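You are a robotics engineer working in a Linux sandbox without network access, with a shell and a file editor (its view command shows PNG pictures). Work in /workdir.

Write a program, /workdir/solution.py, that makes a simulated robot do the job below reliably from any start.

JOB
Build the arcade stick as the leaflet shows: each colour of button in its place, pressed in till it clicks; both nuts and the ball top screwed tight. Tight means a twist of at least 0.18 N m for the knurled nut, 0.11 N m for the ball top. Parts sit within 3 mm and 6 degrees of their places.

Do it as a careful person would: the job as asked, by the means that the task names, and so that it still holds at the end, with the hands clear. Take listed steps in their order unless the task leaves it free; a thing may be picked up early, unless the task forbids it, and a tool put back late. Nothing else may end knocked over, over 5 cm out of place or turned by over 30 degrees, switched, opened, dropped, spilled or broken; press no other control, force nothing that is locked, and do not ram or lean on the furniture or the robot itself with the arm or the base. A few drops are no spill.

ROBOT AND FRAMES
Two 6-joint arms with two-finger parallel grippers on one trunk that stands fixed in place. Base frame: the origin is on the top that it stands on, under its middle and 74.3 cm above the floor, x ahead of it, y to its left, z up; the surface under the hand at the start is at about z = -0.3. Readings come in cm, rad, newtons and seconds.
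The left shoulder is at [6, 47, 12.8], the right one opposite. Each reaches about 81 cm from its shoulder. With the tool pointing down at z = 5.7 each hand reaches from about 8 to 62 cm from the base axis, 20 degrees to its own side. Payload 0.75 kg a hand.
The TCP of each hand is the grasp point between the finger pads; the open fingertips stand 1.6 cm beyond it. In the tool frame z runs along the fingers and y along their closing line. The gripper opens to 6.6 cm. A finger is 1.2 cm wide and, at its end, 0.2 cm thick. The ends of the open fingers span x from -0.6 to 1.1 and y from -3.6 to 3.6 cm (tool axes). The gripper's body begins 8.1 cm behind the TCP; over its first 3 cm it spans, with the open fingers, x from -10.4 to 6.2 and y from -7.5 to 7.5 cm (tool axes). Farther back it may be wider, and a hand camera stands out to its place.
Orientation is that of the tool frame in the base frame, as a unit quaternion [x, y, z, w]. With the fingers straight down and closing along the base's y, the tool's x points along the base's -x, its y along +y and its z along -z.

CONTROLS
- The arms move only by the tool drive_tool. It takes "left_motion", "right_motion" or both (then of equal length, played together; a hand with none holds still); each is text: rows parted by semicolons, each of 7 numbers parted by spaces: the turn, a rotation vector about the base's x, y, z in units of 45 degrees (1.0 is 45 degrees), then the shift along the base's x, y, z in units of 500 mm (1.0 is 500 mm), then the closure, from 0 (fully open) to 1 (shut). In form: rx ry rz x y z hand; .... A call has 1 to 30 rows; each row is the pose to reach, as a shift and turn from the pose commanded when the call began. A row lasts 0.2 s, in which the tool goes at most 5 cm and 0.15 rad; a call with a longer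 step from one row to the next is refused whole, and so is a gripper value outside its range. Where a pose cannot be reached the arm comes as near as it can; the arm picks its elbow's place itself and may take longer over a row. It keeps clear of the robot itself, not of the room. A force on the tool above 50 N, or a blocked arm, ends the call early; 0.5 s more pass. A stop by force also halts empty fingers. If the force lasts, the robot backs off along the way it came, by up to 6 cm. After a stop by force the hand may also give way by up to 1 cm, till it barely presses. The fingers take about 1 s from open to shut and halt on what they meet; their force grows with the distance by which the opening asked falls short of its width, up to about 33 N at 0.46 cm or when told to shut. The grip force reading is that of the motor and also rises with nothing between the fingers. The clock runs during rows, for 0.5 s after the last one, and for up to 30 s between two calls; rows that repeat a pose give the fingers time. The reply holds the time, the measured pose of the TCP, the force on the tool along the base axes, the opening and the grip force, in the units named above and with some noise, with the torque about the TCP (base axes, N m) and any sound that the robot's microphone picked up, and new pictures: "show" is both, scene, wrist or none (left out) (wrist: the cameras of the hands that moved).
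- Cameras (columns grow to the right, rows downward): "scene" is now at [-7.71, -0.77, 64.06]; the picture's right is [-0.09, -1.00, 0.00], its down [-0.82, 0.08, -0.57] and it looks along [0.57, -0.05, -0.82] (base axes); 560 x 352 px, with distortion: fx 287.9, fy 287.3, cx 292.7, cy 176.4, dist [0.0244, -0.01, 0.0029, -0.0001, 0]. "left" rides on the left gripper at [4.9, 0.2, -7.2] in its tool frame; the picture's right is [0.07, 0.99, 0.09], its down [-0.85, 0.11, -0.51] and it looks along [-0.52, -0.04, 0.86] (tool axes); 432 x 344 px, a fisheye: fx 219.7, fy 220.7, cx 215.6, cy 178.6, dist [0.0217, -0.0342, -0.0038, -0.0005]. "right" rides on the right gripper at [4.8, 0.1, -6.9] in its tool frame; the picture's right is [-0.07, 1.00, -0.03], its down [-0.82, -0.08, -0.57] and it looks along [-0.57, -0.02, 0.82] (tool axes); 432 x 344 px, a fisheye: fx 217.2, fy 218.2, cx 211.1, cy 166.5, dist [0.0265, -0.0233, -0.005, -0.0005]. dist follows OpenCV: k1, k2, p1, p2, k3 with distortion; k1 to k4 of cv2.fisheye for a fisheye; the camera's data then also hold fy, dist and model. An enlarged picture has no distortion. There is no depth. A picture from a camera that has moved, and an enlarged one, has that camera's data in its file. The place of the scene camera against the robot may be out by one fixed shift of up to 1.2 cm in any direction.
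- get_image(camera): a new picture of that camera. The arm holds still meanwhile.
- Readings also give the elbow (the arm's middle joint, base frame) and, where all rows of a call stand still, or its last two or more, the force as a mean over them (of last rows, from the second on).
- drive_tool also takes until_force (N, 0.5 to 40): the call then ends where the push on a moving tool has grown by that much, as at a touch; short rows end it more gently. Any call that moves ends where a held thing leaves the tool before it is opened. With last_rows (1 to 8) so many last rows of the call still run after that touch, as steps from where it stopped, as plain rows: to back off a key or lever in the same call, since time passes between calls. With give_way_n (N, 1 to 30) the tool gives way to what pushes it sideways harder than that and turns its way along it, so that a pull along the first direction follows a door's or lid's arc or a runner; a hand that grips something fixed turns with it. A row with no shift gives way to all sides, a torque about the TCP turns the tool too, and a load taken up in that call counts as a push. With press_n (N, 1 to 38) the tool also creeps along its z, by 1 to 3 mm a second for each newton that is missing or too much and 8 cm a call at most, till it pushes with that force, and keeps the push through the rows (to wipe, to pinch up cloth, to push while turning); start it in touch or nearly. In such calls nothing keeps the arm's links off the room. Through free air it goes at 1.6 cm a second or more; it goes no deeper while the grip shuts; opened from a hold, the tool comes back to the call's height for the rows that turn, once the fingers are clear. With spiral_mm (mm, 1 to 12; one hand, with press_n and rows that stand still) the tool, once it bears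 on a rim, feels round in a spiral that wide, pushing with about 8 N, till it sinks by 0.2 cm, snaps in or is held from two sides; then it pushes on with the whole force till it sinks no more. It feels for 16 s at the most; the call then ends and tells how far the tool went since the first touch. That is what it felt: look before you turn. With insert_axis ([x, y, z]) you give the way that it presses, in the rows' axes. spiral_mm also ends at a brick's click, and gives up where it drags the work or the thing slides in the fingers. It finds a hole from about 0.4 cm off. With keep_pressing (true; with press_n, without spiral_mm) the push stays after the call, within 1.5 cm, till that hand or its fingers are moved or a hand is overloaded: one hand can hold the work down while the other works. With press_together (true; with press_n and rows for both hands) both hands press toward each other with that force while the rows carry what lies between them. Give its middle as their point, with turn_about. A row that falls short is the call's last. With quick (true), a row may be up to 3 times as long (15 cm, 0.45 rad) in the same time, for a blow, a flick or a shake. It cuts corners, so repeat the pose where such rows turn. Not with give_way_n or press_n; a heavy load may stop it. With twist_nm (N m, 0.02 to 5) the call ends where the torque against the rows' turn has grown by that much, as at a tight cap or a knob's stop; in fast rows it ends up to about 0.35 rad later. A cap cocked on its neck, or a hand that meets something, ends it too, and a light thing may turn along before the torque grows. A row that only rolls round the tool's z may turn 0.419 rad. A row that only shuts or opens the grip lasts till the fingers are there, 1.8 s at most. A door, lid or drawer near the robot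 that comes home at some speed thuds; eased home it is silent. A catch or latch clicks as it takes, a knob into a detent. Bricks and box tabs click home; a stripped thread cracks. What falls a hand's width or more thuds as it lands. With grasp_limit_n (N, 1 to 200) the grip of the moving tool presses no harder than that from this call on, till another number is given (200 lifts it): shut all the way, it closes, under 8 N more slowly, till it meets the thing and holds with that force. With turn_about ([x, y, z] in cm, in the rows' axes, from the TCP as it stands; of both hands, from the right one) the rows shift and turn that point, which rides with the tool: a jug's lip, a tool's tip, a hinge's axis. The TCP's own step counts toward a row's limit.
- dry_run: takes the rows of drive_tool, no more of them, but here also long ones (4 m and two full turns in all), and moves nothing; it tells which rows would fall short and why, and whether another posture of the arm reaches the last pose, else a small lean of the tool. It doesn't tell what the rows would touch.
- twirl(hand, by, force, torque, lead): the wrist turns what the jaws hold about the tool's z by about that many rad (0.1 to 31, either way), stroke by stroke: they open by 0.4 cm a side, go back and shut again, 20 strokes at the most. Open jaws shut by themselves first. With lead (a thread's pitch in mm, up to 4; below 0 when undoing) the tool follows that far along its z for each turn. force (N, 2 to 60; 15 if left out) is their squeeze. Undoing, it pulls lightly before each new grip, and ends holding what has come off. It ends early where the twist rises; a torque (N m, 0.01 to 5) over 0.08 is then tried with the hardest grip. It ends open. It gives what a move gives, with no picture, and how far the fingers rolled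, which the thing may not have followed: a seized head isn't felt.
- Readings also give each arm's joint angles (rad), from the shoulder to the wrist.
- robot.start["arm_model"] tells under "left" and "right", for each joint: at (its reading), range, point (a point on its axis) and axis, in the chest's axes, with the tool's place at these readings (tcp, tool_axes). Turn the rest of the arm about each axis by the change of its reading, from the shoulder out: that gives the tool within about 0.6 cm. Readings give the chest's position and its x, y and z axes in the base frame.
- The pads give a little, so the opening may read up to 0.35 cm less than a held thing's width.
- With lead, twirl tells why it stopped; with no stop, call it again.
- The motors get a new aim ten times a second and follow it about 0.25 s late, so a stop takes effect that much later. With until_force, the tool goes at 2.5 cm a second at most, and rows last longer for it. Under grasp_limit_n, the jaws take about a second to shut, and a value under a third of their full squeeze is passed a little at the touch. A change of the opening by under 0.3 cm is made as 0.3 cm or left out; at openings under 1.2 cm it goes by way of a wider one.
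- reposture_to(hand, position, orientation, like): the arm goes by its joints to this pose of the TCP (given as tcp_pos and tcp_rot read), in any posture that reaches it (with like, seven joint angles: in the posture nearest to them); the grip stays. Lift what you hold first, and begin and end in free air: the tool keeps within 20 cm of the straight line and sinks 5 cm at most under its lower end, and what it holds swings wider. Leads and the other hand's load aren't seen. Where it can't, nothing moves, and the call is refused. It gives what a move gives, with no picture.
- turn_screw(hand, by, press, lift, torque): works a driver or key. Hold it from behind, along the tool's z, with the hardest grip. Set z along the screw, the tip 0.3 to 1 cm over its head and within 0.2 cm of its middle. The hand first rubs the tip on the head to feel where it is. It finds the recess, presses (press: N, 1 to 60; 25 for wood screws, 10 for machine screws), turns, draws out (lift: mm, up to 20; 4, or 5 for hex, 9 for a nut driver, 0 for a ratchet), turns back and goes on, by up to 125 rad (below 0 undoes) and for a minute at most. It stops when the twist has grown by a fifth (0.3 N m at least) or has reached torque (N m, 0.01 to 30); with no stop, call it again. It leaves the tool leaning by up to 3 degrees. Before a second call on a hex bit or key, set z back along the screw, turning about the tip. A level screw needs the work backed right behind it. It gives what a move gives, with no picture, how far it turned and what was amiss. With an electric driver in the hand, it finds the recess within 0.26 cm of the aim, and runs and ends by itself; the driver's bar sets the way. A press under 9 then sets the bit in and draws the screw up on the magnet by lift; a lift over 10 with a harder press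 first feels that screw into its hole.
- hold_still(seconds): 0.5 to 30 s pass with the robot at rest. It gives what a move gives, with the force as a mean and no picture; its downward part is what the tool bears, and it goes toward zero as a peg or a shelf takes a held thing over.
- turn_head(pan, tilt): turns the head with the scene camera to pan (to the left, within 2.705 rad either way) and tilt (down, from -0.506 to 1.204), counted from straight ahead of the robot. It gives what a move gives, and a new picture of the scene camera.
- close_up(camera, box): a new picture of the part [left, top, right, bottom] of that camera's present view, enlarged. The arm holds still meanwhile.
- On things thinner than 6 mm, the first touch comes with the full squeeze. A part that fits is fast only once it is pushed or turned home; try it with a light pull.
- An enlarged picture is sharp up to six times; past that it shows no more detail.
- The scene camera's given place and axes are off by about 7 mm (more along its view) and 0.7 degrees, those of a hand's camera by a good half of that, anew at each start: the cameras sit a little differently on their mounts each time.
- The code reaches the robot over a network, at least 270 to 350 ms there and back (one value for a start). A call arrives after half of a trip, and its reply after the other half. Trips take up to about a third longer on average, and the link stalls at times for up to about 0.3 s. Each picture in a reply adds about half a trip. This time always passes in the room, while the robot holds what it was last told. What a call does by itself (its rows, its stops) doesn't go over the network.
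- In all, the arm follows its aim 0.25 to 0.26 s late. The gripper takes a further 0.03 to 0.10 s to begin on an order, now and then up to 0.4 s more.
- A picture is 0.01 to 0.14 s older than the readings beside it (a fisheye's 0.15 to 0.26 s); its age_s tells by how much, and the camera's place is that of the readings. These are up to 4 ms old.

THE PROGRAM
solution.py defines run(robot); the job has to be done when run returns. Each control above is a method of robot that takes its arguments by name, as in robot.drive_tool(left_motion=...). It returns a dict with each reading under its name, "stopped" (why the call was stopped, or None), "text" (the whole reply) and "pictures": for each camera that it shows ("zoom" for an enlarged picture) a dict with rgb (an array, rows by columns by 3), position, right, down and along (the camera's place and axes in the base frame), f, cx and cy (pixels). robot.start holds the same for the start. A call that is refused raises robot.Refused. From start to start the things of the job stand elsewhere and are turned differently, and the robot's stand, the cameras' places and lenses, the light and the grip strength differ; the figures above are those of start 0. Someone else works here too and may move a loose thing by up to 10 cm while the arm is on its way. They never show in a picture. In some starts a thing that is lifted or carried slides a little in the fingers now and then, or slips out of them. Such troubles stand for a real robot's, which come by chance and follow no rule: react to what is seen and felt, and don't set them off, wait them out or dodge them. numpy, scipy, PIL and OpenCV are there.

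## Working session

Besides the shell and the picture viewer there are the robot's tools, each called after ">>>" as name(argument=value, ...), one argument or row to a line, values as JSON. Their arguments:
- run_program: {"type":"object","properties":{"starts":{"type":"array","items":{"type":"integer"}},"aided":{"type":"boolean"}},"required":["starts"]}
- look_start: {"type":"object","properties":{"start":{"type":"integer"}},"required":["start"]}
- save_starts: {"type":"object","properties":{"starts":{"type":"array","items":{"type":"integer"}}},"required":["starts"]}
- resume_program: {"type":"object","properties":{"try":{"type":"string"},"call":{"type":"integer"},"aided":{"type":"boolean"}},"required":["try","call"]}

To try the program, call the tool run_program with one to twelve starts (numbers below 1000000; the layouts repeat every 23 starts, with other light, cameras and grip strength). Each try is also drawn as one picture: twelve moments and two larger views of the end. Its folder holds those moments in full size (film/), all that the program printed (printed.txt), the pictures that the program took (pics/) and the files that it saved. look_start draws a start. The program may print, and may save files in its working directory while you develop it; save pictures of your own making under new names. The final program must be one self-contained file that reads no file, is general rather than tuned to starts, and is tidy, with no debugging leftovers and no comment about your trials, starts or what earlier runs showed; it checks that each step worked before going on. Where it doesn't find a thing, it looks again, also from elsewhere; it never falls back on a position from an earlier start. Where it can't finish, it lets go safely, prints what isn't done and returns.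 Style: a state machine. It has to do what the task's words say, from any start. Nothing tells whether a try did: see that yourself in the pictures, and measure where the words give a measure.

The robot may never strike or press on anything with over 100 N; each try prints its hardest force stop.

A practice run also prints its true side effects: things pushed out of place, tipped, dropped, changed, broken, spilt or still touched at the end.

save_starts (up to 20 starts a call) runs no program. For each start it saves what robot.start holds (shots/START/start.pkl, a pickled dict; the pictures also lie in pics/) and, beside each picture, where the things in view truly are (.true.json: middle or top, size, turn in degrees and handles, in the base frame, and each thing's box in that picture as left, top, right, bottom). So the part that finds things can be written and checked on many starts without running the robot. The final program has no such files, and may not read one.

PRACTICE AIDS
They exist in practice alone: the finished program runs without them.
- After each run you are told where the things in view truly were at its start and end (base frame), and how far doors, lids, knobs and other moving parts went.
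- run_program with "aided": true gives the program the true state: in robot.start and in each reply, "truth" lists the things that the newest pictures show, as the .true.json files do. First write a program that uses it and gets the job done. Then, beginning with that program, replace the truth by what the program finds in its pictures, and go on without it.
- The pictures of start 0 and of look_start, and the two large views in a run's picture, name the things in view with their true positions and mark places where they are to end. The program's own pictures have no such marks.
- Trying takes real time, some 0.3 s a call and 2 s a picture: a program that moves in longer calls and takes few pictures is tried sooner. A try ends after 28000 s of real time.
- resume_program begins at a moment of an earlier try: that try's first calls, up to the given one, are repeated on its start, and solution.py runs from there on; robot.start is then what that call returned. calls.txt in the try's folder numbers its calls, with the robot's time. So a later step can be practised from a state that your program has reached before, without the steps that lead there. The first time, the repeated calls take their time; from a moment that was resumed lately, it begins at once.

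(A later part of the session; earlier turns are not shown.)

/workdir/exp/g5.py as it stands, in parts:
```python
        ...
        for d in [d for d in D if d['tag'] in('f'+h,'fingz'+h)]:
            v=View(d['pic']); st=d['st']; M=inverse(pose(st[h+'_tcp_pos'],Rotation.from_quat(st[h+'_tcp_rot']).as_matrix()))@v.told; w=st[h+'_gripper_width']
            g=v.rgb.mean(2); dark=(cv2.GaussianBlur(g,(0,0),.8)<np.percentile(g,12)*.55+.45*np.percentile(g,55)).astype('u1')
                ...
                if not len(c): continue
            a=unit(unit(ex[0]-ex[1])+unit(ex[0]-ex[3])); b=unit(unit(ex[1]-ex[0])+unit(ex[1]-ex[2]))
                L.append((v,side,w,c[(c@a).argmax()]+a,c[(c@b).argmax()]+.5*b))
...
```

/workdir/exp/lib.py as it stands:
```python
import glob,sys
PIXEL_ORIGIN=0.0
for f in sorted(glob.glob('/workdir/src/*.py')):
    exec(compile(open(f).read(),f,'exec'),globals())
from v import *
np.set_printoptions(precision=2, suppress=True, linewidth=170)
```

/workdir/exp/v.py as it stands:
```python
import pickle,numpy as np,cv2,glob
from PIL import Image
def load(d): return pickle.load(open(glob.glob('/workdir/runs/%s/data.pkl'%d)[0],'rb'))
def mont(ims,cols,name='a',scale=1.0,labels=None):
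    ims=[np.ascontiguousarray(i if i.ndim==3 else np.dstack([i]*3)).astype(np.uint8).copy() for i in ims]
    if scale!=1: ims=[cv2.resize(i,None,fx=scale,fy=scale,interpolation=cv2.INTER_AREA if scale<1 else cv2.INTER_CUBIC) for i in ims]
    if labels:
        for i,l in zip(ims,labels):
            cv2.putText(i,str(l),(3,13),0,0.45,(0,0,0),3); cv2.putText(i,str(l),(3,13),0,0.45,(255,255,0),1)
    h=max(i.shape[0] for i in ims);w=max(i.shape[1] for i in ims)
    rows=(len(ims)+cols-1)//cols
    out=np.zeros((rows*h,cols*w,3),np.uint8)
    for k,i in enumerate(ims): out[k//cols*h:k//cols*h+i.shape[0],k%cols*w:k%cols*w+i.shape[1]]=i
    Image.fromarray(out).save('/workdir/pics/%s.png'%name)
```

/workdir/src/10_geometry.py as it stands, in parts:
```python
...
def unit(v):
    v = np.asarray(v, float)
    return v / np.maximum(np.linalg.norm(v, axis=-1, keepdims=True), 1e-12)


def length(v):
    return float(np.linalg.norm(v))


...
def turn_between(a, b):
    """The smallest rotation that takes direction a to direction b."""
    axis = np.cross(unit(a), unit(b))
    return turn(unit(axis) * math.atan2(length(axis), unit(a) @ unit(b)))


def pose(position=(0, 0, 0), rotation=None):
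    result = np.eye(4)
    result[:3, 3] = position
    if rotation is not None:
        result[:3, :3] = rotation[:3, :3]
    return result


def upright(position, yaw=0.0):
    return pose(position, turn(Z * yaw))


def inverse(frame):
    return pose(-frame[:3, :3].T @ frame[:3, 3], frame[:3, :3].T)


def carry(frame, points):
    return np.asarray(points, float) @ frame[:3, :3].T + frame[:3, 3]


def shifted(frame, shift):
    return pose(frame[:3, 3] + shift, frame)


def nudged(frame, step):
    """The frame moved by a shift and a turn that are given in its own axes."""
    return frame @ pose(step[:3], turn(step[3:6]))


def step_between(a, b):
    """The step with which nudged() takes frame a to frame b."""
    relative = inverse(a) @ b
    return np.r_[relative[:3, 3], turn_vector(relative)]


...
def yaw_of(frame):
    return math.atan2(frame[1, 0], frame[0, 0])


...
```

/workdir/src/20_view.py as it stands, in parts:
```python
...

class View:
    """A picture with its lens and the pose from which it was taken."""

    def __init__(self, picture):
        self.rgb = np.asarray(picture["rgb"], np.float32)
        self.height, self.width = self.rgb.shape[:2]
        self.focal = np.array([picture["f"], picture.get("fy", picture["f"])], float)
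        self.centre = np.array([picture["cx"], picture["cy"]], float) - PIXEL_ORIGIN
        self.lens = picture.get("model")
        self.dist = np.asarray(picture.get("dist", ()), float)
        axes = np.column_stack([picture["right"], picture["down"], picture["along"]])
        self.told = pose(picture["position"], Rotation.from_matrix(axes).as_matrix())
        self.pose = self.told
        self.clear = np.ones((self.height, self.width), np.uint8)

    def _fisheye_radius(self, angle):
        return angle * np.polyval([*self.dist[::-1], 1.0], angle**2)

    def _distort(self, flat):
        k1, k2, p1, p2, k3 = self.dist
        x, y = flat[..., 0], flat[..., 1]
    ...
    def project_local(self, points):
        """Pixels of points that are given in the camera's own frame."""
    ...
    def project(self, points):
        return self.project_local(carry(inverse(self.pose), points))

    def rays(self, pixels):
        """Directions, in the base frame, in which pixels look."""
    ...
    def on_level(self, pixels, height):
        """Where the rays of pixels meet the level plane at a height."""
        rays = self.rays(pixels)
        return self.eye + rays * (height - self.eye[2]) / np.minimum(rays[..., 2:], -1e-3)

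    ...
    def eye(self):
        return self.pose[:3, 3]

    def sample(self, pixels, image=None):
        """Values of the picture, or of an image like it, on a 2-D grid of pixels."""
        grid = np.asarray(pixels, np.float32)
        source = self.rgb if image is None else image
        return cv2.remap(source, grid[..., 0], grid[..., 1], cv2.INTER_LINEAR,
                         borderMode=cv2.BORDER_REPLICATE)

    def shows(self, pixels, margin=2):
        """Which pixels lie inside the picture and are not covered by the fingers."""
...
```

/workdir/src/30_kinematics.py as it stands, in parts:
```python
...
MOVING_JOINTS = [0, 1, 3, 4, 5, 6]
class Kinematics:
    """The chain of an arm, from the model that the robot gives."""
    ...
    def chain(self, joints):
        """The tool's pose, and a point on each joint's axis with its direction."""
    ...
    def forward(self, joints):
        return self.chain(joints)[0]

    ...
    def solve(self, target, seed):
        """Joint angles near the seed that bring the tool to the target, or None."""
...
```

>>> run_program(
  starts=[6],
  aided=true,
)

```text
start 6: the program ran to its end; ended at 190 s after 127 calls; force stops 0; side effects: none; picture: runs/009_start6/film.png
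truly, at the start (base frame, cm): arcade stick case middle [30.5, -1.2, 2.9], turned -85.0 degrees; joystick unit middle [7.8, 29.6, 3.5], turned 154.0 degrees; square gate middle [18.1, 25.7, -0.2], turned 9.0 degrees; mounting plate middle [34.7, 28.8, 1.3], turned -103.0 degrees; dust washer middle [30.9, 20.9, 1.0], turned 110.0 degrees; shaft sleeve middle [11.2, 15.5, 0.9], turned -84.0 degrees; knurled nut middle [15.9, 37.9, 0.1], turned -149.0 degrees; knurled nut middle [5.1, 16.0, 0.1], turned 65.0 degrees; ball top middle [19.5, -33.7, 1.0], turned -126.0 degrees; large arcade button middle [45.2, -25.2, 0.9], turned -119.0 degrees; large arcade button middle [12.1, -15.5, 0.9], turned -65.0 degrees; large arcade button middle [30.4, -37.9, 0.9], turned -75.0 degrees; large arcade button middle [32.1, -25.8, 0.9], turned -58.0 degrees; large arcade button middle [16.2, -24.4, 0.9], turned 26.0 degrees; large arcade button middle [46.7, -14.6, 0.9], turned 133.0 degrees; large arcade button middle [39.6, -45.2, 0.9], turned 164.0 degrees
truly, at the end (base frame, cm): arcade stick case middle [30.5, -1.2, 2.9], turned -85.0 degrees; joystick unit middle [7.8, 29.6, 3.5], turned 154.0 degrees; square gate middle [18.1, 25.7, -0.2], turned 9.0 degrees; mounting plate middle [34.7, 28.8, 1.3], turned -103.0 degrees; dust washer middle [30.9, 20.9, 1.0], turned 110.0 degrees; shaft sleeve middle [11.2, 15.5, 0.9], turned -84.0 degrees; knurled nut middle [15.9, 37.9, 0.1], turned -149.0 degrees; knurled nut middle [5.1, 16.0, 0.1], turned 65.0 degrees; ball top middle [19.5, -33.7, 1.0], turned -126.0 degrees; large arcade button middle [45.2, -25.2, 0.9], turned -119.0 degrees; large arcade button middle [12.1, -15.5, 0.9], turned -65.0 degrees; large arcade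 button middle [30.4, -37.9, 0.9], turned -75.0 degrees; large arcade button middle [32.1, -25.8, 0.9], turned -58.0 degrees; large arcade button middle [16.2, -24.4, 0.9], turned 26.0 degrees; large arcade button middle [46.7, -14.6, 0.9], turned 133.0 degrees; large arcade button middle [39.6, -45.2, 0.9], turned 164.0 degrees
```

```bash
cd /workdir; cat runs/009_*/log.txt; cd exp; sed -i 's/            a=unit(unit(ex/            if not len(c): continue\n            a=unit(unit(ex/; s/0.5\*(np.percentile(g,12)+np.percentile(g,75))/np.percentile(g,12)*.55+.45*np.percentile(g,55)/' g5.py; python3 g5.py
```

```text
1row 0.04 y [0. 0. 0. 0. 0. 0. 0. 0. 0. 0. 0. 0. 0. 0.] |x|max 0.10000000000001563
1row 0.09 y [0.  0.  0.4 0.  0.3 0.  0.  0.  0.4 0.  0.6 0.  0.4 0. ] |x|max 0.19999999999999574
1row 0.19 y [0.3 0.  0.  0.  0.  0.3 0.3 0.2 0.4 0.  0.  0.5 0.5 0.1] |x|max 0.30000000000001137
1row 0.29 y [0.4 0.  0.  0.8 0.5 0.  0.4 0.  0.5 0.7 0.7 0.  0.5 0. ] |x|max 0.3999999999999915
10row 0.45 y [0.3 0.2 1.  0.4 0.  0.4 0.  0.5] |x|max 0.19999999999999574
10row 0.95 y [1.3 0.5 1.6 0.4 0.8 1.1 1.  1.4] |x|max 0.3999999999999915
10row 1.9 y [2.1 2.2 1.4 1.6 2.4 1.4 2.5 1.7] |x|max 0.30000000000001137
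3row 0.57 y [0.5 0.4 0.5 0.5 0.5 0.9 0.5 0.5] |x|max 0.19999999999999574
repeat [[ 0.  -0.4  0.2  1.3  1.8  1.9  1.7  0.8]
 [ 0.   1.4  1.7  0.6  1.3  1.3  1.3  0.2]
 [ 0.   0.5  0.5  1.2 -0.1  0.   0.2  0.5]]
settle [[ 0.   0.5  0.5  0.5  0.5]
 [ 0.   0.4  0.4  0.4  0.4]
 [ 0.  -0.2 -0.2 -0.2 -0.2]]  File "/workdir/exp/g5.py", line 23
    L.append((v,side,w,c[(c@a).argmax()]+a,c[(c@b).argmax()]+.5*b))
IndentationError: unexpected indent
```

```bash
cd /workdir
cd exp; python3 - <<'EOF'
s=open('g5.py').read().replace("continue\n            a=unit","continue\n                a=unit")
open('g5.py','w').write(s)
EOF
python3 g5.py
```

```text
[ 0.75  1.55 -0.38  1.76 -0.01  0.02] 0.8287542677380668
007_start6 left 8 [-0.39  0.16 -0.51] [ 0.07 -0.39 -0.32]
007_start6 right 8 [0.3  0.19 0.37] [0.   0.   0.09]
007_start14 left 7 [ 0.04 -0.51 -0.33] [ 0.04 -0.04  0.15]
007_start14 right 8 [-0.38 -0.31 -0.47] [-0.06 -0.12  1.05]
007_start9 left 7 [-0.2   0.54 -0.56] [-0.02  0.1   0.13]
007_start9 right 8 [ 0.13 -0.29  0.57] [-0.09  0.23 -0.72]
006_start4 left 2 [ 0.07 -0.24 -0.01] [ 0.13  0.09 -0.02]
006_start4 right 2 [0.32 0.36 0.68] [-0.08  0.12 -0.17]
```

```bash
cd /workdir; cat > src/22_shapes.py <<'EOF'
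# --------------------------------------------------------------------------
# Shapes: the edges that a thing shows to a camera
# --------------------------------------------------------------------------

EDGE_SPACING = 0.2


class Prism:
    """An upright prism on a rounded rectangle; a bore or a print only has its upper rim."""

    def __init__(self, half, bottom, top, corner=None, at=(0.0, 0.0), solid=True, stripe=False):
        self.half = np.broadcast_to(np.array(half, float), 2)
        self.corner = self.half[0] if corner is None else corner
        self.bottom, self.top, self.at = bottom, top, np.array(at, float)
        self.solid, self.stripe = solid, stripe
        self.rim, self.along = self._outline()

    def _outline(self):
        core = self.half - self.corner
        arcs = []
        for quarter, signs in enumerate([(1, 1), (-1, 1), (-1, -1), (1, -1)]):
            angles = (quarter + np.linspace(0, 0.999, 16)) * math.pi / 2
            arcs.append(core * signs + self.corner * np.c_[np.cos(angles), np.sin(angles)])
        loop = np.vstack(arcs + [arcs[0][:1]])
        run = np.r_[0, np.cumsum(np.linalg.norm(np.diff(loop, axis=0), axis=1))]
        count = int(np.clip(run[-1] / EDGE_SPACING, 16, 200))
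        stops = (np.arange(count) + 0.5) * run[-1] / count

        def at(distances):
            return np.c_[np.interp(distances, run, loop[:, 0]), np.interp(distances, run, loop[:, 1])]

        return at(stops) + self.at, unit(at(stops + 0.02) - at(stops - 0.02))

    def scaled(self, scale):
        return Prism(self.half * scale, self.bottom * scale, self.top * scale, self.corner * scale,
                     self.at * scale, self.solid, self.stripe)

    def ring(self, height):
        return np.c_[self.rim, np.full(len(self.rim), height)]

    def hull(self):
        return np.vstack([self.ring(self.bottom), self.ring(self.top)])

    def _flat_distance(self, points):
        over = np.abs(points[..., :2] - self.at) - (self.half - self.corner)
        return np.linalg.norm(np.maximum(over, 0), axis=-1) + np.minimum(over.max(-1), 0) - self.corner

    def distance(self, points):
        aside = self._flat_distance(points)
        above = np.maximum(points[..., 2] - self.top, self.bottom - points[..., 2])
        outside = np.hypot(np.maximum(aside, 0), np.maximum(above, 0))
        return outside + np.minimum(np.maximum(aside, above), 0)

    def edges(self, eye):
        """Points on the rims and on the upright outlines, with their directions."""
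        along = np.c_[self.along, np.zeros(len(self.rim))]
        if not self.solid:
            return self.ring(self.top), along
        points, directions = [self.hull()], [along, along]
        facing = np.cross(along, eye - self.ring(0))[:, 2]
        heights = np.arange(self.bottom + EDGE_SPACING, self.top - EDGE_SPACING / 2, EDGE_SPACING)
        for i in np.flatnonzero(facing * np.roll(facing, 1) < 0):
            share = facing[i] / (facing[i] - facing[i - 1])
            foot = self.rim[i] + share * (self.rim[i - 1] - self.rim[i])
            points.append(np.c_[np.tile(foot, (len(heights), 1)), heights])
            directions.append(np.tile(Z, (len(heights), 1)))
        return np.vstack(points), np.vstack(directions)

    def hides(self, points, eye):
        rise = np.maximum(eye[2] - points[:, 2], 1e-6)
        enter = np.clip((self.bottom - points[:, 2]) / rise, 0, 1)
        leave = np.clip((self.top - points[:, 2]) / rise, 0, 1)
        shares = enter[:, None] + (leave - enter)[:, None] * np.linspace(0.03, 1, 9)
        inside = self._flat_distance(points[:, None] + shares[..., None] * (eye - points)[:, None])
        return (leave - enter > 1e-5) & (inside.min(1) < -0.005)


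class Sphere:
    """A ball whose middle lies at a height on the upright axis."""

    solid, stripe = True, False

    def __init__(self, radius, height):
        self.radius, self.middle = radius, Z * height
        self.half, self.top = np.array([radius, radius]), height + radius

    def scaled(self, scale):
        return Sphere(self.radius * scale, self.middle[2] * scale)

    def hull(self):
        heights, angles = np.linspace(-1, 1, 120), np.arange(120) * 2.39996
        spread = np.sqrt(1 - heights**2)
        return self.middle + self.radius * np.c_[spread * np.cos(angles), spread * np.sin(angles), heights]

    def distance(self, points):
        return np.linalg.norm(points - self.middle, axis=-1) - self.radius

    def edges(self, eye):
        sine = min(self.radius / length(eye - self.middle), 0.99)
        facing = turn_between(Z, eye - self.middle)
        angles = np.linspace(0, 2 * math.pi, 64, endpoint=False)
        circle = np.c_[np.cos(angles), np.sin(angles), np.zeros(64)]
        points = self.radius * (circle * math.sqrt(1 - sine**2) + Z * sine)
        return self.middle + points @ facing.T, np.cross(Z, circle) @ facing.T

    def hides(self, points, eye):
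        return np.zeros(len(points), bool)


class Shape:
    """A thing made of prisms and spheres."""

    def __init__(self, *pieces):
        self.pieces = pieces
        self.solids = [piece for piece in pieces if piece.solid]
        self.height = max(piece.top for piece in pieces)
        self.radius = max(np.linalg.norm(piece.hull()[:, :2], axis=1).max() for piece in pieces)

    def scaled(self, scale):
        return Shape(*(piece.scaled(scale) for piece in self.pieces))

    def distance(self, points):
        return np.min([piece.distance(points) for piece in self.solids], axis=0)

    def edges(self, eye):
        """Visible edge points, their directions, and which of them are printed stripes."""
        found = [piece.edges(eye) for piece in self.pieces]
        points, along = (np.vstack(arrays) for arrays in zip(*found))
        stripe = np.repeat([piece.stripe for piece in self.pieces], [len(f[0]) for f in found])
        hidden = np.zeros(len(points), bool)
        for piece in self.solids:
            hidden |= piece.hides(points, eye)
        return points[~hidden], along[~hidden], stripe[~hidden]


class Fingers:
    """The two fingers in the tool frame, at a given opening."""

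    # Points of one finger: x, the distance outward from its gripping face, z.
    LINES = np.array([[[0.70, 0.0, 1.58], [-0.20, 0.0, 1.60]],
                      [[-0.33, 0.0, 1.40], [-0.70, 0.0, -1.50]],
                      [[0.90, 0.15, 1.40], [2.00, 1.10, -1.50]]])
    BODY = np.array([[0.85, 0.0, 1.6], [-0.33, 0.0, 1.6], [0.85, 0.12, 1.6], [-0.33, 0.12, 1.6],
                     [3.1, 0.0, -4.3], [-1.1, 0.0, -4.3], [3.1, 2.1, -4.3], [-1.1, 2.1, -4.3],
                     [3.1, 0.0, -6.5], [-1.1, 0.0, -6.5], [3.1, 2.1, -6.5], [-1.1, 2.1, -6.5]])

    def __init__(self, opening):
        self.opening = opening

    def both(self, points):
        return [(points + Y * self.opening / 2) * [1, side, 1] for side in (1, -1)]

    def edges(self, eye):
        counts = (10, 24, 24)
        points = np.vstack([np.linspace(a, b, n) for (a, b), n in zip(self.LINES, counts)])
        along = np.repeat(unit(self.LINES[:, 1] - self.LINES[:, 0]), counts, axis=0)
        points = np.vstack(self.both(points))
        return points, np.vstack([along, along * [1, -1, 1]]), np.zeros(len(points), bool)
EOF
cat > src/24_fitting.py <<'EOF'
# --------------------------------------------------------------------------
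# Fitting a shape's edges to a picture
# --------------------------------------------------------------------------

WARMTH = np.array([0.6, 0.4, -0.7], np.float32)
PROFILE_STEP = 0.5


@dataclass
class Fit:
    """A fitted pose, the share of its edges that the picture bears out, and its weight."""

    frame: np.ndarray
    support: float
    count: int
    information: np.ndarray


def outline_in(view, shape, frame):
    """The edge points that the picture shows: places, pixels, normals and stripe marks."""
    to_camera = inverse(view.pose) @ frame
    points, along, stripe = shape.edges(inverse(to_camera)[:3, 3])
    pixels = view.project_local(carry(to_camera, points))
    tangents = unit(view.project_local(carry(to_camera, points + 0.01 * along)) - pixels)
    return points, pixels, tangents[:, ::-1] * [1, -1], stripe


def edge_offsets(view, pixels, normals, stripe, reach, pixels_per_cm):
    """How far along each normal the picture's edge lies, and how clear it is (0 to 1)."""
    offsets = np.arange(-reach - 6, reach + 6.01, PROFILE_STEP)
    grid = pixels[:, None] + normals[:, None] * offsets[None, :, None]
    sideways = (normals[:, ::-1] * [1, -1])[:, None] * min(1.5, 0.07 * pixels_per_cm)
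    profile = (view.sample(grid - sideways) + view.sample(grid) + view.sample(grid + sideways)) / 3
    slope = ndimage.gaussian_filter1d(profile, 0.8 / PROFILE_STEP, axis=1, order=1) / PROFILE_STEP
    strength = np.linalg.norm(slope, axis=2)
    if stripe.any():
        width = np.clip(0.08 * pixels_per_cm, 0.9, 3.0) / PROFILE_STEP
        warm = profile[stripe] @ WARMTH
        strength[stripe] = (ndimage.gaussian_filter1d(warm, width, axis=1)
                            - ndimage.gaussian_filter1d(warm, 1.8 * width, axis=1))
    before, here, after = strength[:, :-2], strength[:, 1:-1], strength[:, 2:]
    offsets = offsets[1:-1]
    peak = (here > before) & (here >= after) & (here > view.grain) & (np.abs(offsets) <= reach)
    merit = np.where(peak, np.sqrt(np.abs(here)) * np.exp(-(offsets / reach) ** 2), 0.0)
    rows, best = np.arange(len(pixels)), merit.argmax(1)
    a, b, c = before[rows, best], here[rows, best], after[rows, best]
    fine = np.clip(0.5 * (a - c) / np.minimum(a - 2 * b + c, -1e-6), -1, 1)
    clarity = np.clip(b / (2.5 * view.grain), 0, 1) * peak[rows, best]
    return offsets[best] + PROFILE_STEP * fine, clarity


def refine(view, shape, frame, spread, prior=None, reaches=(5, 4, 3, 2, 2)):
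    """Draws the shape onto the picture's edges; spread is the doubt about the prior pose."""
    prior = frame if prior is None else prior
    stiffness = np.diag(1 / np.asarray(spread, float) ** 2)
    for reach in reaches:
        points, pixels, normals, stripe = outline_in(view, shape, frame)
        shown = view.shows(pixels)
        if shown.sum() < 12:
            return Fit(frame, 0.0, 0, np.zeros((6, 6)))
        points, pixels, normals = points[shown], pixels[shown], normals[shown]
        scale = view.pixels_per_cm(carry(frame, points.mean(0)))
        miss, clarity = edge_offsets(view, pixels, normals, stripe[shown], reach, scale)
        moved = [view.project(carry(nudged(frame, step), points)) for step in 1e-4 * np.eye(6)]
        jacobian = ((np.array(moved) - pixels) * normals).sum(2).T / 1e-4
        away, step = step_between(prior, frame), np.zeros(6)
        for width in (0.6, 0.4, 0.3):
            weight = 2 * clarity / (1 + ((miss - jacobian @ step) / (width * reach)) ** 2) ** 2
            information = jacobian.T @ (jacobian * weight[:, None])
            step = np.linalg.solve(information + stiffness, jacobian.T @ (weight * miss) - stiffness @ away)
        frame = nudged(frame, step)
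    tolerance = max(0.9, 0.035 * scale)
    borne = clarity * (np.abs(miss - jacobian @ step) < tolerance)
    return Fit(frame, float(borne.mean()), int(borne.sum()), information)


def best_shifts(view, shape, frame, reach_cm, keep=1):
    """The shifts in the picture at which the shape's edges fit best, with their merits."""
    points, pixels, normals, stripe = outline_in(view, shape, frame)
    shown = np.flatnonzero(view.shows(pixels))
    if len(shown) < 12:
        return []
    shown = shown[::len(shown) // 200 + 1]
    reach = reach_cm * view.pixels_per_cm(carry(frame, points[shown].mean(0)))
    stride = 1 if reach < 12 else 2 if reach < 36 else 3
    steps = stride * np.arange(-int(reach / stride) - 1, int(reach / stride) + 2)
    shifts = np.stack(np.meshgrid(steps, steps), -1).reshape(-1, 2)
    spots = np.rint(pixels[shown]).astype(int) + shifts[:, None]
    columns, rows = np.clip(spots, 0, [view.width - 1, view.height - 1]).transpose(2, 0, 1)
    slant = np.arctan2(normals[shown, 1], normals[shown, 0])
    layers = np.where(stripe[shown], EDGE_LAYERS, np.rint(slant / math.pi * EDGE_LAYERS) % EDGE_LAYERS)
    merit = view.edge_maps(stride)[layers.astype(int), rows, columns].mean(1).reshape(len(steps), -1)
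    peaks = np.flatnonzero(merit == ndimage.maximum_filter(merit, 5))
    peaks = peaks[np.argsort(-merit.flat[peaks])[:keep]]
    return [(float(merit.flat[i]), shifts[i]) for i in peaks]


def slid(view, frame, anchor, shift, level):
    """The frame moved so that its anchor point shifts by so many pixels."""
    point = carry(frame, anchor)
    pixel = view.project(point) + shift
    if level:
        return shifted(frame, view.on_level(pixel, point[2]) - point)
    return shifted(frame, view.eye + view.rays(pixel) * length(point - view.eye) - point)


def track(view, shape, frame, spread, reach_cm, level=True, anchor=None):
    """Finds the shape near where it is expected."""
    anchor = Z * shape.height * 0.6 if anchor is None else anchor
    shifts = best_shifts(view, shape, frame, reach_cm, keep=2)
    starts = [frame] + [slid(view, frame, anchor, shift, level) for _, shift in shifts]
    return max((refine(view, shape, start, spread, frame) for start in starts), key=lambda fit: fit.support)
EOF
python3 - <<'EOF'
s=open('src/20_view.py').read()
s=s.replace('''

class View:''','''
EDGE_LAYERS = 8


class View:''',1)
s=s.replace('''np.uint8)

    def _fisheye''','''np.uint8)
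        smooth = cv2.GaussianBlur(self.rgb, (0, 0), 0.8)
        self.slopes = [cv2.Sobel(smooth, cv2.CV_32F, *order, scale=0.125) for order in ((1, 0), (0, 1))]
        self.grain = max(1.2, 3.2 * float(np.percentile(np.linalg.norm(self.slopes[0], axis=2), 40)))
        self._edge_maps = {}

    def _fisheye''',1)
s+='''
    def pixels_per_cm(self, point):
        return self.focal[0] / max(length(point - self.eye), 1.0)

    def cover(self, points, border=3):
        """Marks the picture as covered by the convex body that has these points."""
        local = carry(inverse(self.pose), points)
        local[:, 2] = np.maximum(local[:, 2], 0.5)
        hull = cv2.convexHull(np.rint(self.project_local(local)).astype(np.int32))
        cv2.fillConvexPoly(self.clear, hull, 0)
        cv2.polylines(self.clear, [hull], True, 0, 2 * border)

    def edge_maps(self, stride):
        """How much of an edge of each slant, and of a warm stripe, lies near each pixel."""
        if stride not in self._edge_maps:
            slants = np.arange(EDGE_LAYERS) * math.pi / EDGE_LAYERS
            across = np.array([np.linalg.norm(self.slopes[0] * math.cos(a) + self.slopes[1] * math.sin(a), axis=2)
                               for a in slants])
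            edges = np.maximum(across - np.roll(across, EDGE_LAYERS // 2, axis=0), 0) / (across + 2 * self.grain)
            warm = self.rgb @ WARMTH
            stripes = np.clip((cv2.GaussianBlur(warm, (0, 0), 1.0) - cv2.GaussianBlur(warm, (0, 0), 4.0)) / 15, 0, 1)
            self._edge_maps[stride] = np.array([cv2.GaussianBlur(layer, (0, 0), 0.6 * stride)
                                                for layer in (*edges, stripes)])
        return self._edge_maps[stride]
'''
open('src/20_view.py','w').write(s)
EOF
cat > src/26_kit.py <<'EOF'
# --------------------------------------------------------------------------
# The kit at its nominal size; the case's frame lies in the middle of its panel
# --------------------------------------------------------------------------

UPPER_ROW = [(-1.8, 0.8), (2.8, 2.0), (7.4, 2.0), (12.0, 1.2)]
SMALL_HOLES = [(7.4, 6.9), (12.0, 6.9)]
LARGE_HOLES = UPPER_ROW + [(x, y - 4.7) for x, y in UPPER_ROW]
WELL = (-10.0, -0.8)
STUDS = [(-10.0, 4.4), (-10.0, -6.0)]
CASE_HEIGHT = 5.2
STUD_HEIGHT = 1.8

PANEL = Shape(Prism((16.0, 9.5), 0, 0, corner=0.6, solid=False),
              Prism(2.58, 0, 0, corner=0.02, at=WELL, solid=False),
              Prism((5.0, 1.1), 0, 0, corner=0.02, at=(-0.5, 7.05), solid=False),
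              *(Prism(1.58, 0, 0, at=at, solid=False, stripe=True) for at in SMALL_HOLES),
              *(Prism(1.88, 0, 0, at=at, solid=False, stripe=True) for at in LARGE_HOLES))
EOF
cat >> exp/lib.py <<'EOF'
def tool_of(st,h): return pose(st[h+'_tcp_pos'],Rotation.from_quat(st[h+'_tcp_rot']).as_matrix())
def overlay(v,items,k=1,crop=None,dim=True):
    im=np.clip(v.rgb,0,255).astype('u1').copy()
    if dim: im[v.clear==0]=im[v.clear==0]*0.7+np.array([0,40,0])
    im=cv2.resize(im,None,fx=k,fy=k,interpolation=cv2.INTER_CUBIC); A=[]
    for sh,fr in items:
        _,px,_,_=outline_in(v,sh,fr); px=px[v.shows(px)]; A.append(px)
        for p in px: cv2.circle(im,tuple(np.rint(((p+.5)*k-.5)*16).astype(int).tolist()),10,(0,255,255),-1,cv2.LINE_AA,4)
    if crop and len(A[0]):
        c=(A[0].min(0)+A[0].max(0))/2*k; r=int((A[0].max(0)-A[0].min(0)).max()*.62*k)
        im=cv2.resize(cv2.getRectSubPix(im,(2*r,2*r),tuple(map(float,c))),(crop,crop),interpolation=cv2.INTER_AREA)
    return im
def geofit(make,x0,obs,sig,reaches=(5,4,3,2,2)):
    """obs: list of [view, frame, scale, spread, prior]; fits the shape parameters over all views (Schur on the poses)"""
    x=np.array(x0,float); n=len(x)
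    for reach in reaches:
        H=np.diag(1/np.broadcast_to(sig,n)**2.); g=-H@(x-x0); base=make(x); var=[make(x+1e-3*e) for e in np.eye(n)]
        for o in obs:
            v,fr,s,spread,prior=o[:5]; sh=base.scaled(s) if s else base
            o[1]=fr=refine(v,sh,fr,spread,prior,(reach,reach)).frame
            P,px,nm,stp=outline_in(v,sh,fr); ok=v.shows(px); P,px,nm,stp=P[ok],px[ok],nm[ok],stp[ok]
            if len(P)<12: continue
            miss,cl=edge_offsets(v,px,nm,stp,reach,v.pixels_per_cm(carry(fr,P.mean(0))))
            Jp=((np.array([v.project(carry(nudged(fr,e),P)) for e in 1e-4*np.eye(6)])-px)*nm).sum(2).T/1e-4
            Jx=[]
            for b in var:
                _,q,_,_=outline_in(v,b.scaled(s) if s else b,fr); d=px[:,None]-q[None]; j=(d**2).sum(2).argmin(1); e=q[j]-px
                Jx.append(np.where(np.linalg.norm(e,axis=1)<.2,(e*nm).sum(1),0)/1e-3)
            Jx=np.array(Jx).T; w=cl/(1+(miss/(.5*reach))**2)**2; S=np.diag(1/np.array(spread,float)**2)
            A=Jp.T@(Jp*w[:,None])+S; B=Jx.T@(Jp*w[:,None]); Ai=np.linalg.inv(A)
            H=H+Jx.T@(Jx*w[:,None])-B@Ai@B.T; g=g+Jx.T@(w*miss)-B@Ai@(Jp.T@(w*miss)-S@step_between(prior,fr))
        x=x+np.linalg.solve(H,g)
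    return x,np.sqrt(np.diag(np.linalg.inv(H)))
EOF
cat > exp/g6.py <<'EOF'
from lib import *
np.set_printoptions(precision=3)
out=pickle.load(open('g2.pkl','rb')); obs=[]; DD={}
for (run,i),o in out.items():
    if o['zoom'] and o['n']>200:
        if run not in DD: DD[run]=load(run)
        v=View(DD[run][i]['pic']); v.pose=np.eye(4); fr=o['T']
        v.clear=cv2.erode((cv2.morphologyEx((v.rgb.max(2)>75).astype('u1'),cv2.MORPH_CLOSE,np.ones((41,41))))|(np.arange(432)[:,None]<200).astype('u1'),np.ones((7,7)))
        obs.append([v,fr,o['s'],[1,1,1,.1,.1,.1],fr])
def make(x): return Shape(Prism(x[0:2],0,0,corner=0.6,at=x[2:4],solid=False),Prism(x[4:6],0,0,corner=0.02,at=x[6:8],solid=False),Prism(x[8:10],0,0,corner=.02,at=x[10:12],solid=False),
   *(Prism(x[12],0,0,at=at,solid=False,stripe=True) for at in SMALL_HOLES),*(Prism(x[13],0,0,at=at,solid=False,stripe=True) for at in LARGE_HOLES),
   Prism(x[14],0,x[15],at=(x[16],x[17])),Prism(x[14],0,x[15],at=(x[16],x[18])),*(Prism(x[19],0,0,at=at,solid=False) for at in SMALL_HOLES),*(Prism(x[20],0,0,at=at,solid=False) for at in LARGE_HOLES))
x,sd=geofit(make,[16,9.5,0,0,2.58,2.58,-10,-.8,5,1.1,-.5,7.05,1.58,1.88,.3,1.8,-10,4.4,-6,1.2,1.5],obs,.3)
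print(x,sd,[round(refine(o[0],PANEL.scaled(o[2]),o[1],o[3]).support,2) for o in obs],[round(o[0].grain,1) for o in obs])
mont([overlay(o[0],[(make(x).scaled(o[2]),o[1])],2) for o in (obs[4],obs[9])],2)
EOF
cd exp; time python3 g6.py
```

```text
[15.983  9.484 -0.003 -0.005  2.596  2.579 -9.991 -0.815  5.01   1.107 -0.497  7.101  1.57   1.871  0.287  1.704 -9.988  4.397 -5.993  1.172  1.47 ] [0.006 0.003 0.006 0.003 0.003 0.003 0.005 0.004 0.005 0.002 0.005 0.003 0.002 0.001 0.003 0.017 0.006 0.008 0.006 0.003 0.001] [0.97, 0.98, 0.96, 0.94, 0.88, 0.99, 1.0, 0.99, 0.98, 0.99, 0.98, 0.99, 0.97, 0.99, 0.99, 1.0] [2.9, 2.6, 2.3, 3.4, 3.3, 2.2, 2.2, 3.5, 3.5, 3.5, 2.7, 2.7, 2.7, 1.6, 1.6, 1.8]
real	1m25.056s
user	1m24.383s
sys	0m0.756s
```

View /workdir/pics/a.png

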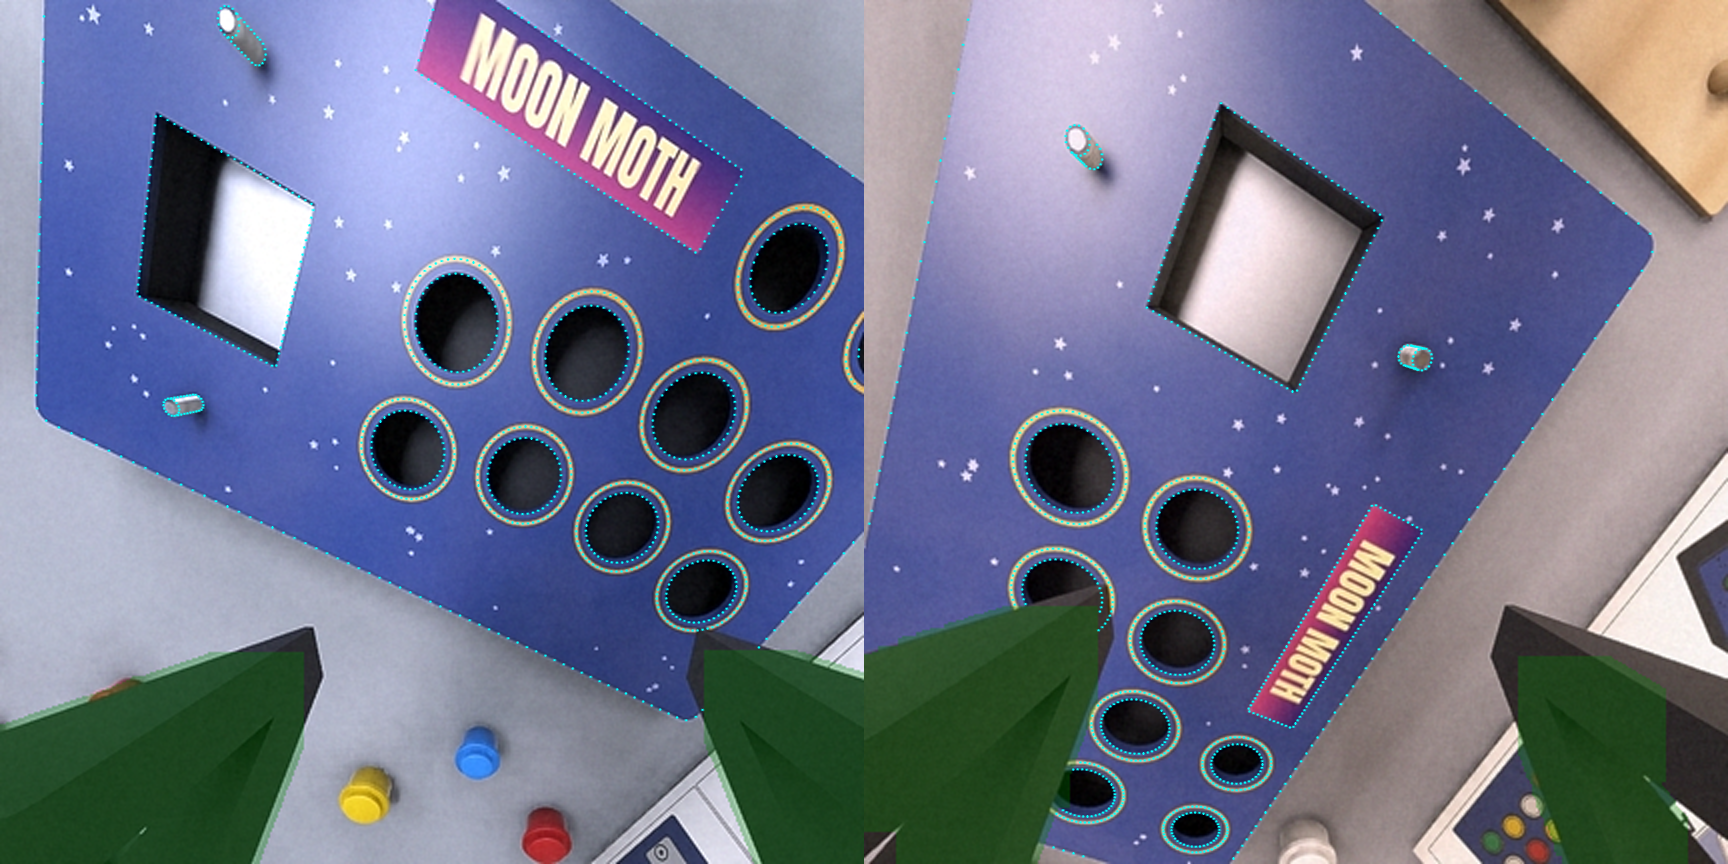

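```bash
cd /workdir; sed -i 's/Prism(2.58, 0/Prism(2.59, 0/; s/(-0.5, 7.05)/(-0.5, 7.1)/; s/Prism(1.58/Prism(1.57/; s/Prism(1.88/Prism(1.87/' src/26_kit.py
cat > src/40_calibration.py <<'EOF'
# --------------------------------------------------------------------------
# Calibration: joint offsets, camera mounts, and the case's pose and size
# --------------------------------------------------------------------------

OFFSET_DOUBT = np.radians([1.8, 1.2, 1.6, 3.5, 2.2, 3.0])
MOUNT_DOUBT = np.array([0.35, 0.35, 0.5, 0.007, 0.007, 0.007])
ARM_PLAY = np.array([0.05, 0.05, 0.05, 0.0025, 0.0025, 0.0025])
FINGER_PLAY = np.array([0.01, 0.01, 0.02, 0.001, 0.001, 0.001])


def camera_weight(seen, information, play):
    """Weights for errors of a camera's pose, from the fit of a thing that it sees at this pose."""
    rotation, position = seen[:3, :3], seen[:3, 3]
    adjoint = np.block([[rotation, np.cross(position, rotation.T).T], [np.zeros((3, 3)), rotation]])
    doubt = 4 * adjoint @ np.linalg.inv(information + np.eye(6)) @ adjoint.T + np.diag(play**2)
    return np.linalg.cholesky(np.linalg.inv(doubt)).T


class Calibration:
    """Makes the hands' sightings of the case, and of their own fingers, agree."""

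    def __init__(self, arms, case, scale):
        self.arms, self.case, self.scale = arms, case, scale
        self.guess = np.r_[case[:3, 3], yaw_of(case), scale]
        self.values = np.r_[np.zeros(12 * len(arms)), self.guess]
        self.case_sightings, self.finger_sightings = [], []

    def add_case(self, arm, view, fit):
        seen = inverse(view.pose) @ fit.frame
        weight = camera_weight(seen, fit.information, ARM_PLAY)
        nominal = pose(seen[:3, 3] / self.scale, seen)
        self.case_sightings.append((arm, arm.joints, inverse(arm.told) @ view.told, nominal, weight))

    def add_fingers(self, arm, view, fit):
        seen = inverse(view.pose) @ fit.frame
        weight = camera_weight(seen, fit.information, FINGER_PLAY)
        self.finger_sightings.append((arm, inverse(arm.told) @ view.told, inverse(seen), weight))

    def _misfits(self, values):
        errors = dict(zip(self.arms, values[:-5].reshape(-1, 2, 6)))
        case, scale = upright(values[-5:-2], values[-2]), values[-1]
        misfits = [(values[-5:] - self.guess) / [1.5, 1.5, 1.0, 0.03, 0.04]]
        for offsets, mount_error in errors.values():
            misfits += [offsets / OFFSET_DOUBT, mount_error / MOUNT_DOUBT]
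        for arm, mount, camera, weight in self.finger_sightings:
            misfits.append(weight @ step_between(camera, nudged(mount, errors[arm][1])))
        for arm, joints, mount, nominal, weight in self.case_sightings:
            offsets, mount_error = errors[arm]
            by_arm = nudged(arm.chain.forward(joints + offsets) @ mount, mount_error)
            by_sight = case @ inverse(pose(nominal[:3, 3] * scale, nominal))
            misfits.append(weight @ step_between(by_sight, by_arm))
        return np.concatenate(misfits)

    def solve(self):
        self.values = least_squares(self._misfits, self.values, x_scale="jac", loss="soft_l1",
                                    f_scale=3.0, max_nfev=25).x
        for arm, (offsets, mount_error) in zip(self.arms, self.values[:-5].reshape(-1, 2, 6)):
            arm.offsets, arm.mount_error = offsets, mount_error
        self.case, self.scale = upright(self.values[-5:-2], self.values[-2]), self.values[-1]
EOF
cat > exp/g7.py <<'EOF'
from lib import *
import lib
np.set_printoptions(precision=3)
out=pickle.load(open('g2.pkl','rb'))
d=[step_between(inverse(out[r,i-1]['T']),inverse(o['T'])) for (r,i),o in out.items() if o['zoom'] and (r,i-1) in out and o['n']>250]
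print('zoom vs fisheye',np.mean(d,0)*[10,10,10,1e3,1e3,1e3],np.std(d,0)*[10,10,10,1e3,1e3,1e3]/len(d)**.5)
class A: pass
cals=[];obs=[]
for n in(4,6,14):
    run='006_start%d'%n; D=load(run); S=pickle.load(open('../shots/%d/start.pkl'%n,'rb')); arms={}
    for h in('left','right'): a=arms[h]=A(); a.chain=Kinematics(S['arm_model'][h],S['chest position'])
    O=[(i,o) for (r,i),o in out.items() if r==run and o['n']>250]
    cal=Calibration(list(arms.values()),shifted(O[0][1]['W'],-Z*1.8*O[0][1]['s']),O[0][1]['s'])
    def setup(d,h):
        a=arms[h]; a.told=tool_of(d['st'],h); a.joints=a.chain.solve(a.told,np.array(d['st'][h+'_joint angles'])[MOVING_JOINTS]); return a,View(d['pic'])
    for i,o in O:
        a,v=setup(D[i],o['h'])
        for b in Fingers(6.6).both(Fingers.BODY): v.cover(carry(a.told,b),12)
        cal.add_case(a,v,refine(v,PANEL.scaled(cal.scale),v.pose@o['T'],[1,1,1,.1,.1,.1],reaches=(3,2,2)))
    cal.solve(); print(n,cal.values[-5:]-cal.guess,np.std(cal._misfits(cal.values)),[a.mount_error[:3] for a in arms.values()])
    for d in D+(load('007_start%d'%n) if n!=4 else []):
        for h in arms:
            if d['tag'] in('f'+h,'fingz'+h) and d['st'][h+'_gripper_width']>2:
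                a,v=setup(d,h); v.pose=nudged(v.told,a.mount_error); w=d['st'][h+'_gripper_width']
                sp=[.03,.03,.15,.003,.003,.003]
                obs.append([v,refine(v,Fingers(w),a.told,[.2,.2,.2,.003,.003,.003],reaches=(14,10,8,6)).frame,w,sp,a.told])
class F:
    def __init__(s,x): s.x=x
    def scaled(s,w):
        f=Fingers(w); x=s.x; f.LINES=np.array([[[.7,x[9],x[0]],[-.2,x[9],x[1]]],[[x[2],x[8],1.4],[x[3],x[8],-1.5]],[[x[4],x[5],1.4],[x[6],x[7],-1.5]]]); return f
x=np.array([1.58,1.6,-.33,-.7,.9,.15,2,1.1,0,0])
for o in obs: o[3]=[.2,.2,.3,.003,.003,.003]
x,sd=geofit(F,x,obs,.3,(10,8,5,4,3,2,2,2)); print(x,sd)
for o in obs[::2]: print(step_between(o[4],o[1])*[10,10,10,1e3,1e3,1e3],o[2],round(refine(o[0],F(x).scaled(o[2]),o[1],o[3]).support,2))
for o in obs:
    for b in Fingers(o[2]).both(Fingers.BODY): pass
mont([overlay(o[0],[(F(x).scaled(o[2]),o[1])]) for o in obs[1:9:2]],4)
EOF
cd exp; time python3 g7.py
```

```text
zoom vs fisheye [-0.037  0.07   0.37   2.382 -1.779 -0.052] [0.101 0.067 0.056 0.318 0.374 0.18 ]
4 [ 0.462 -0.295  0.106 -0.013  0.001] 0.8235080675673785 [array([ 0.187, -0.284, -0.317]), array([0.168, 0.165, 0.425])]
6 [ 0.062 -0.204  0.046 -0.004  0.004] 0.7392148793682194 [array([-0.416,  0.463, -0.945]), array([0.411, 0.109, 0.067])]
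14 [ 0.496  0.159 -0.173  0.011 -0.001] 0.7291421149151904 [array([ 0.064, -0.492, -0.439]), array([-0.368, -0.368, -0.51 ])]
[ 1.491  1.485 -0.516 -0.926  0.846  0.143  1.431  1.436  0.141 -0.001] [0.102 0.102 0.072 0.072 0.054 0.07  0.054 0.071 0.022 0.023]
[ 2.024 -0.162 -0.829  2.297  0.351 -4.608] 6.6 0.96
[ 0.805 -0.411 -0.646  0.454  0.695 -3.025] 6.61 0.92
[-1.946 -0.215 -2.873 -3.118  1.431  1.729] 6.61 1.0
[-1.948 -0.169 -2.835 -2.142  1.754  3.838] 4.61 0.93
[-1.819 -0.232 -3.082 -2.969  1.105  4.174] 2.59 0.84
[ 0.512 -0.954  1.775  3.696 -0.667 -7.615] 6.59 0.97
[-1.476 -0.209  2.312  2.086 -1.041 -3.019] 6.59 0.85
[-0.553  0.472  0.391 -0.607 -1.015  2.892] 4.6 0.97
[-0.52   0.454  0.527 -1.45  -0.089  1.841] 2.6 0.81
real	0m9.200s
user	0m9.047s
sys	0m0.292s
```

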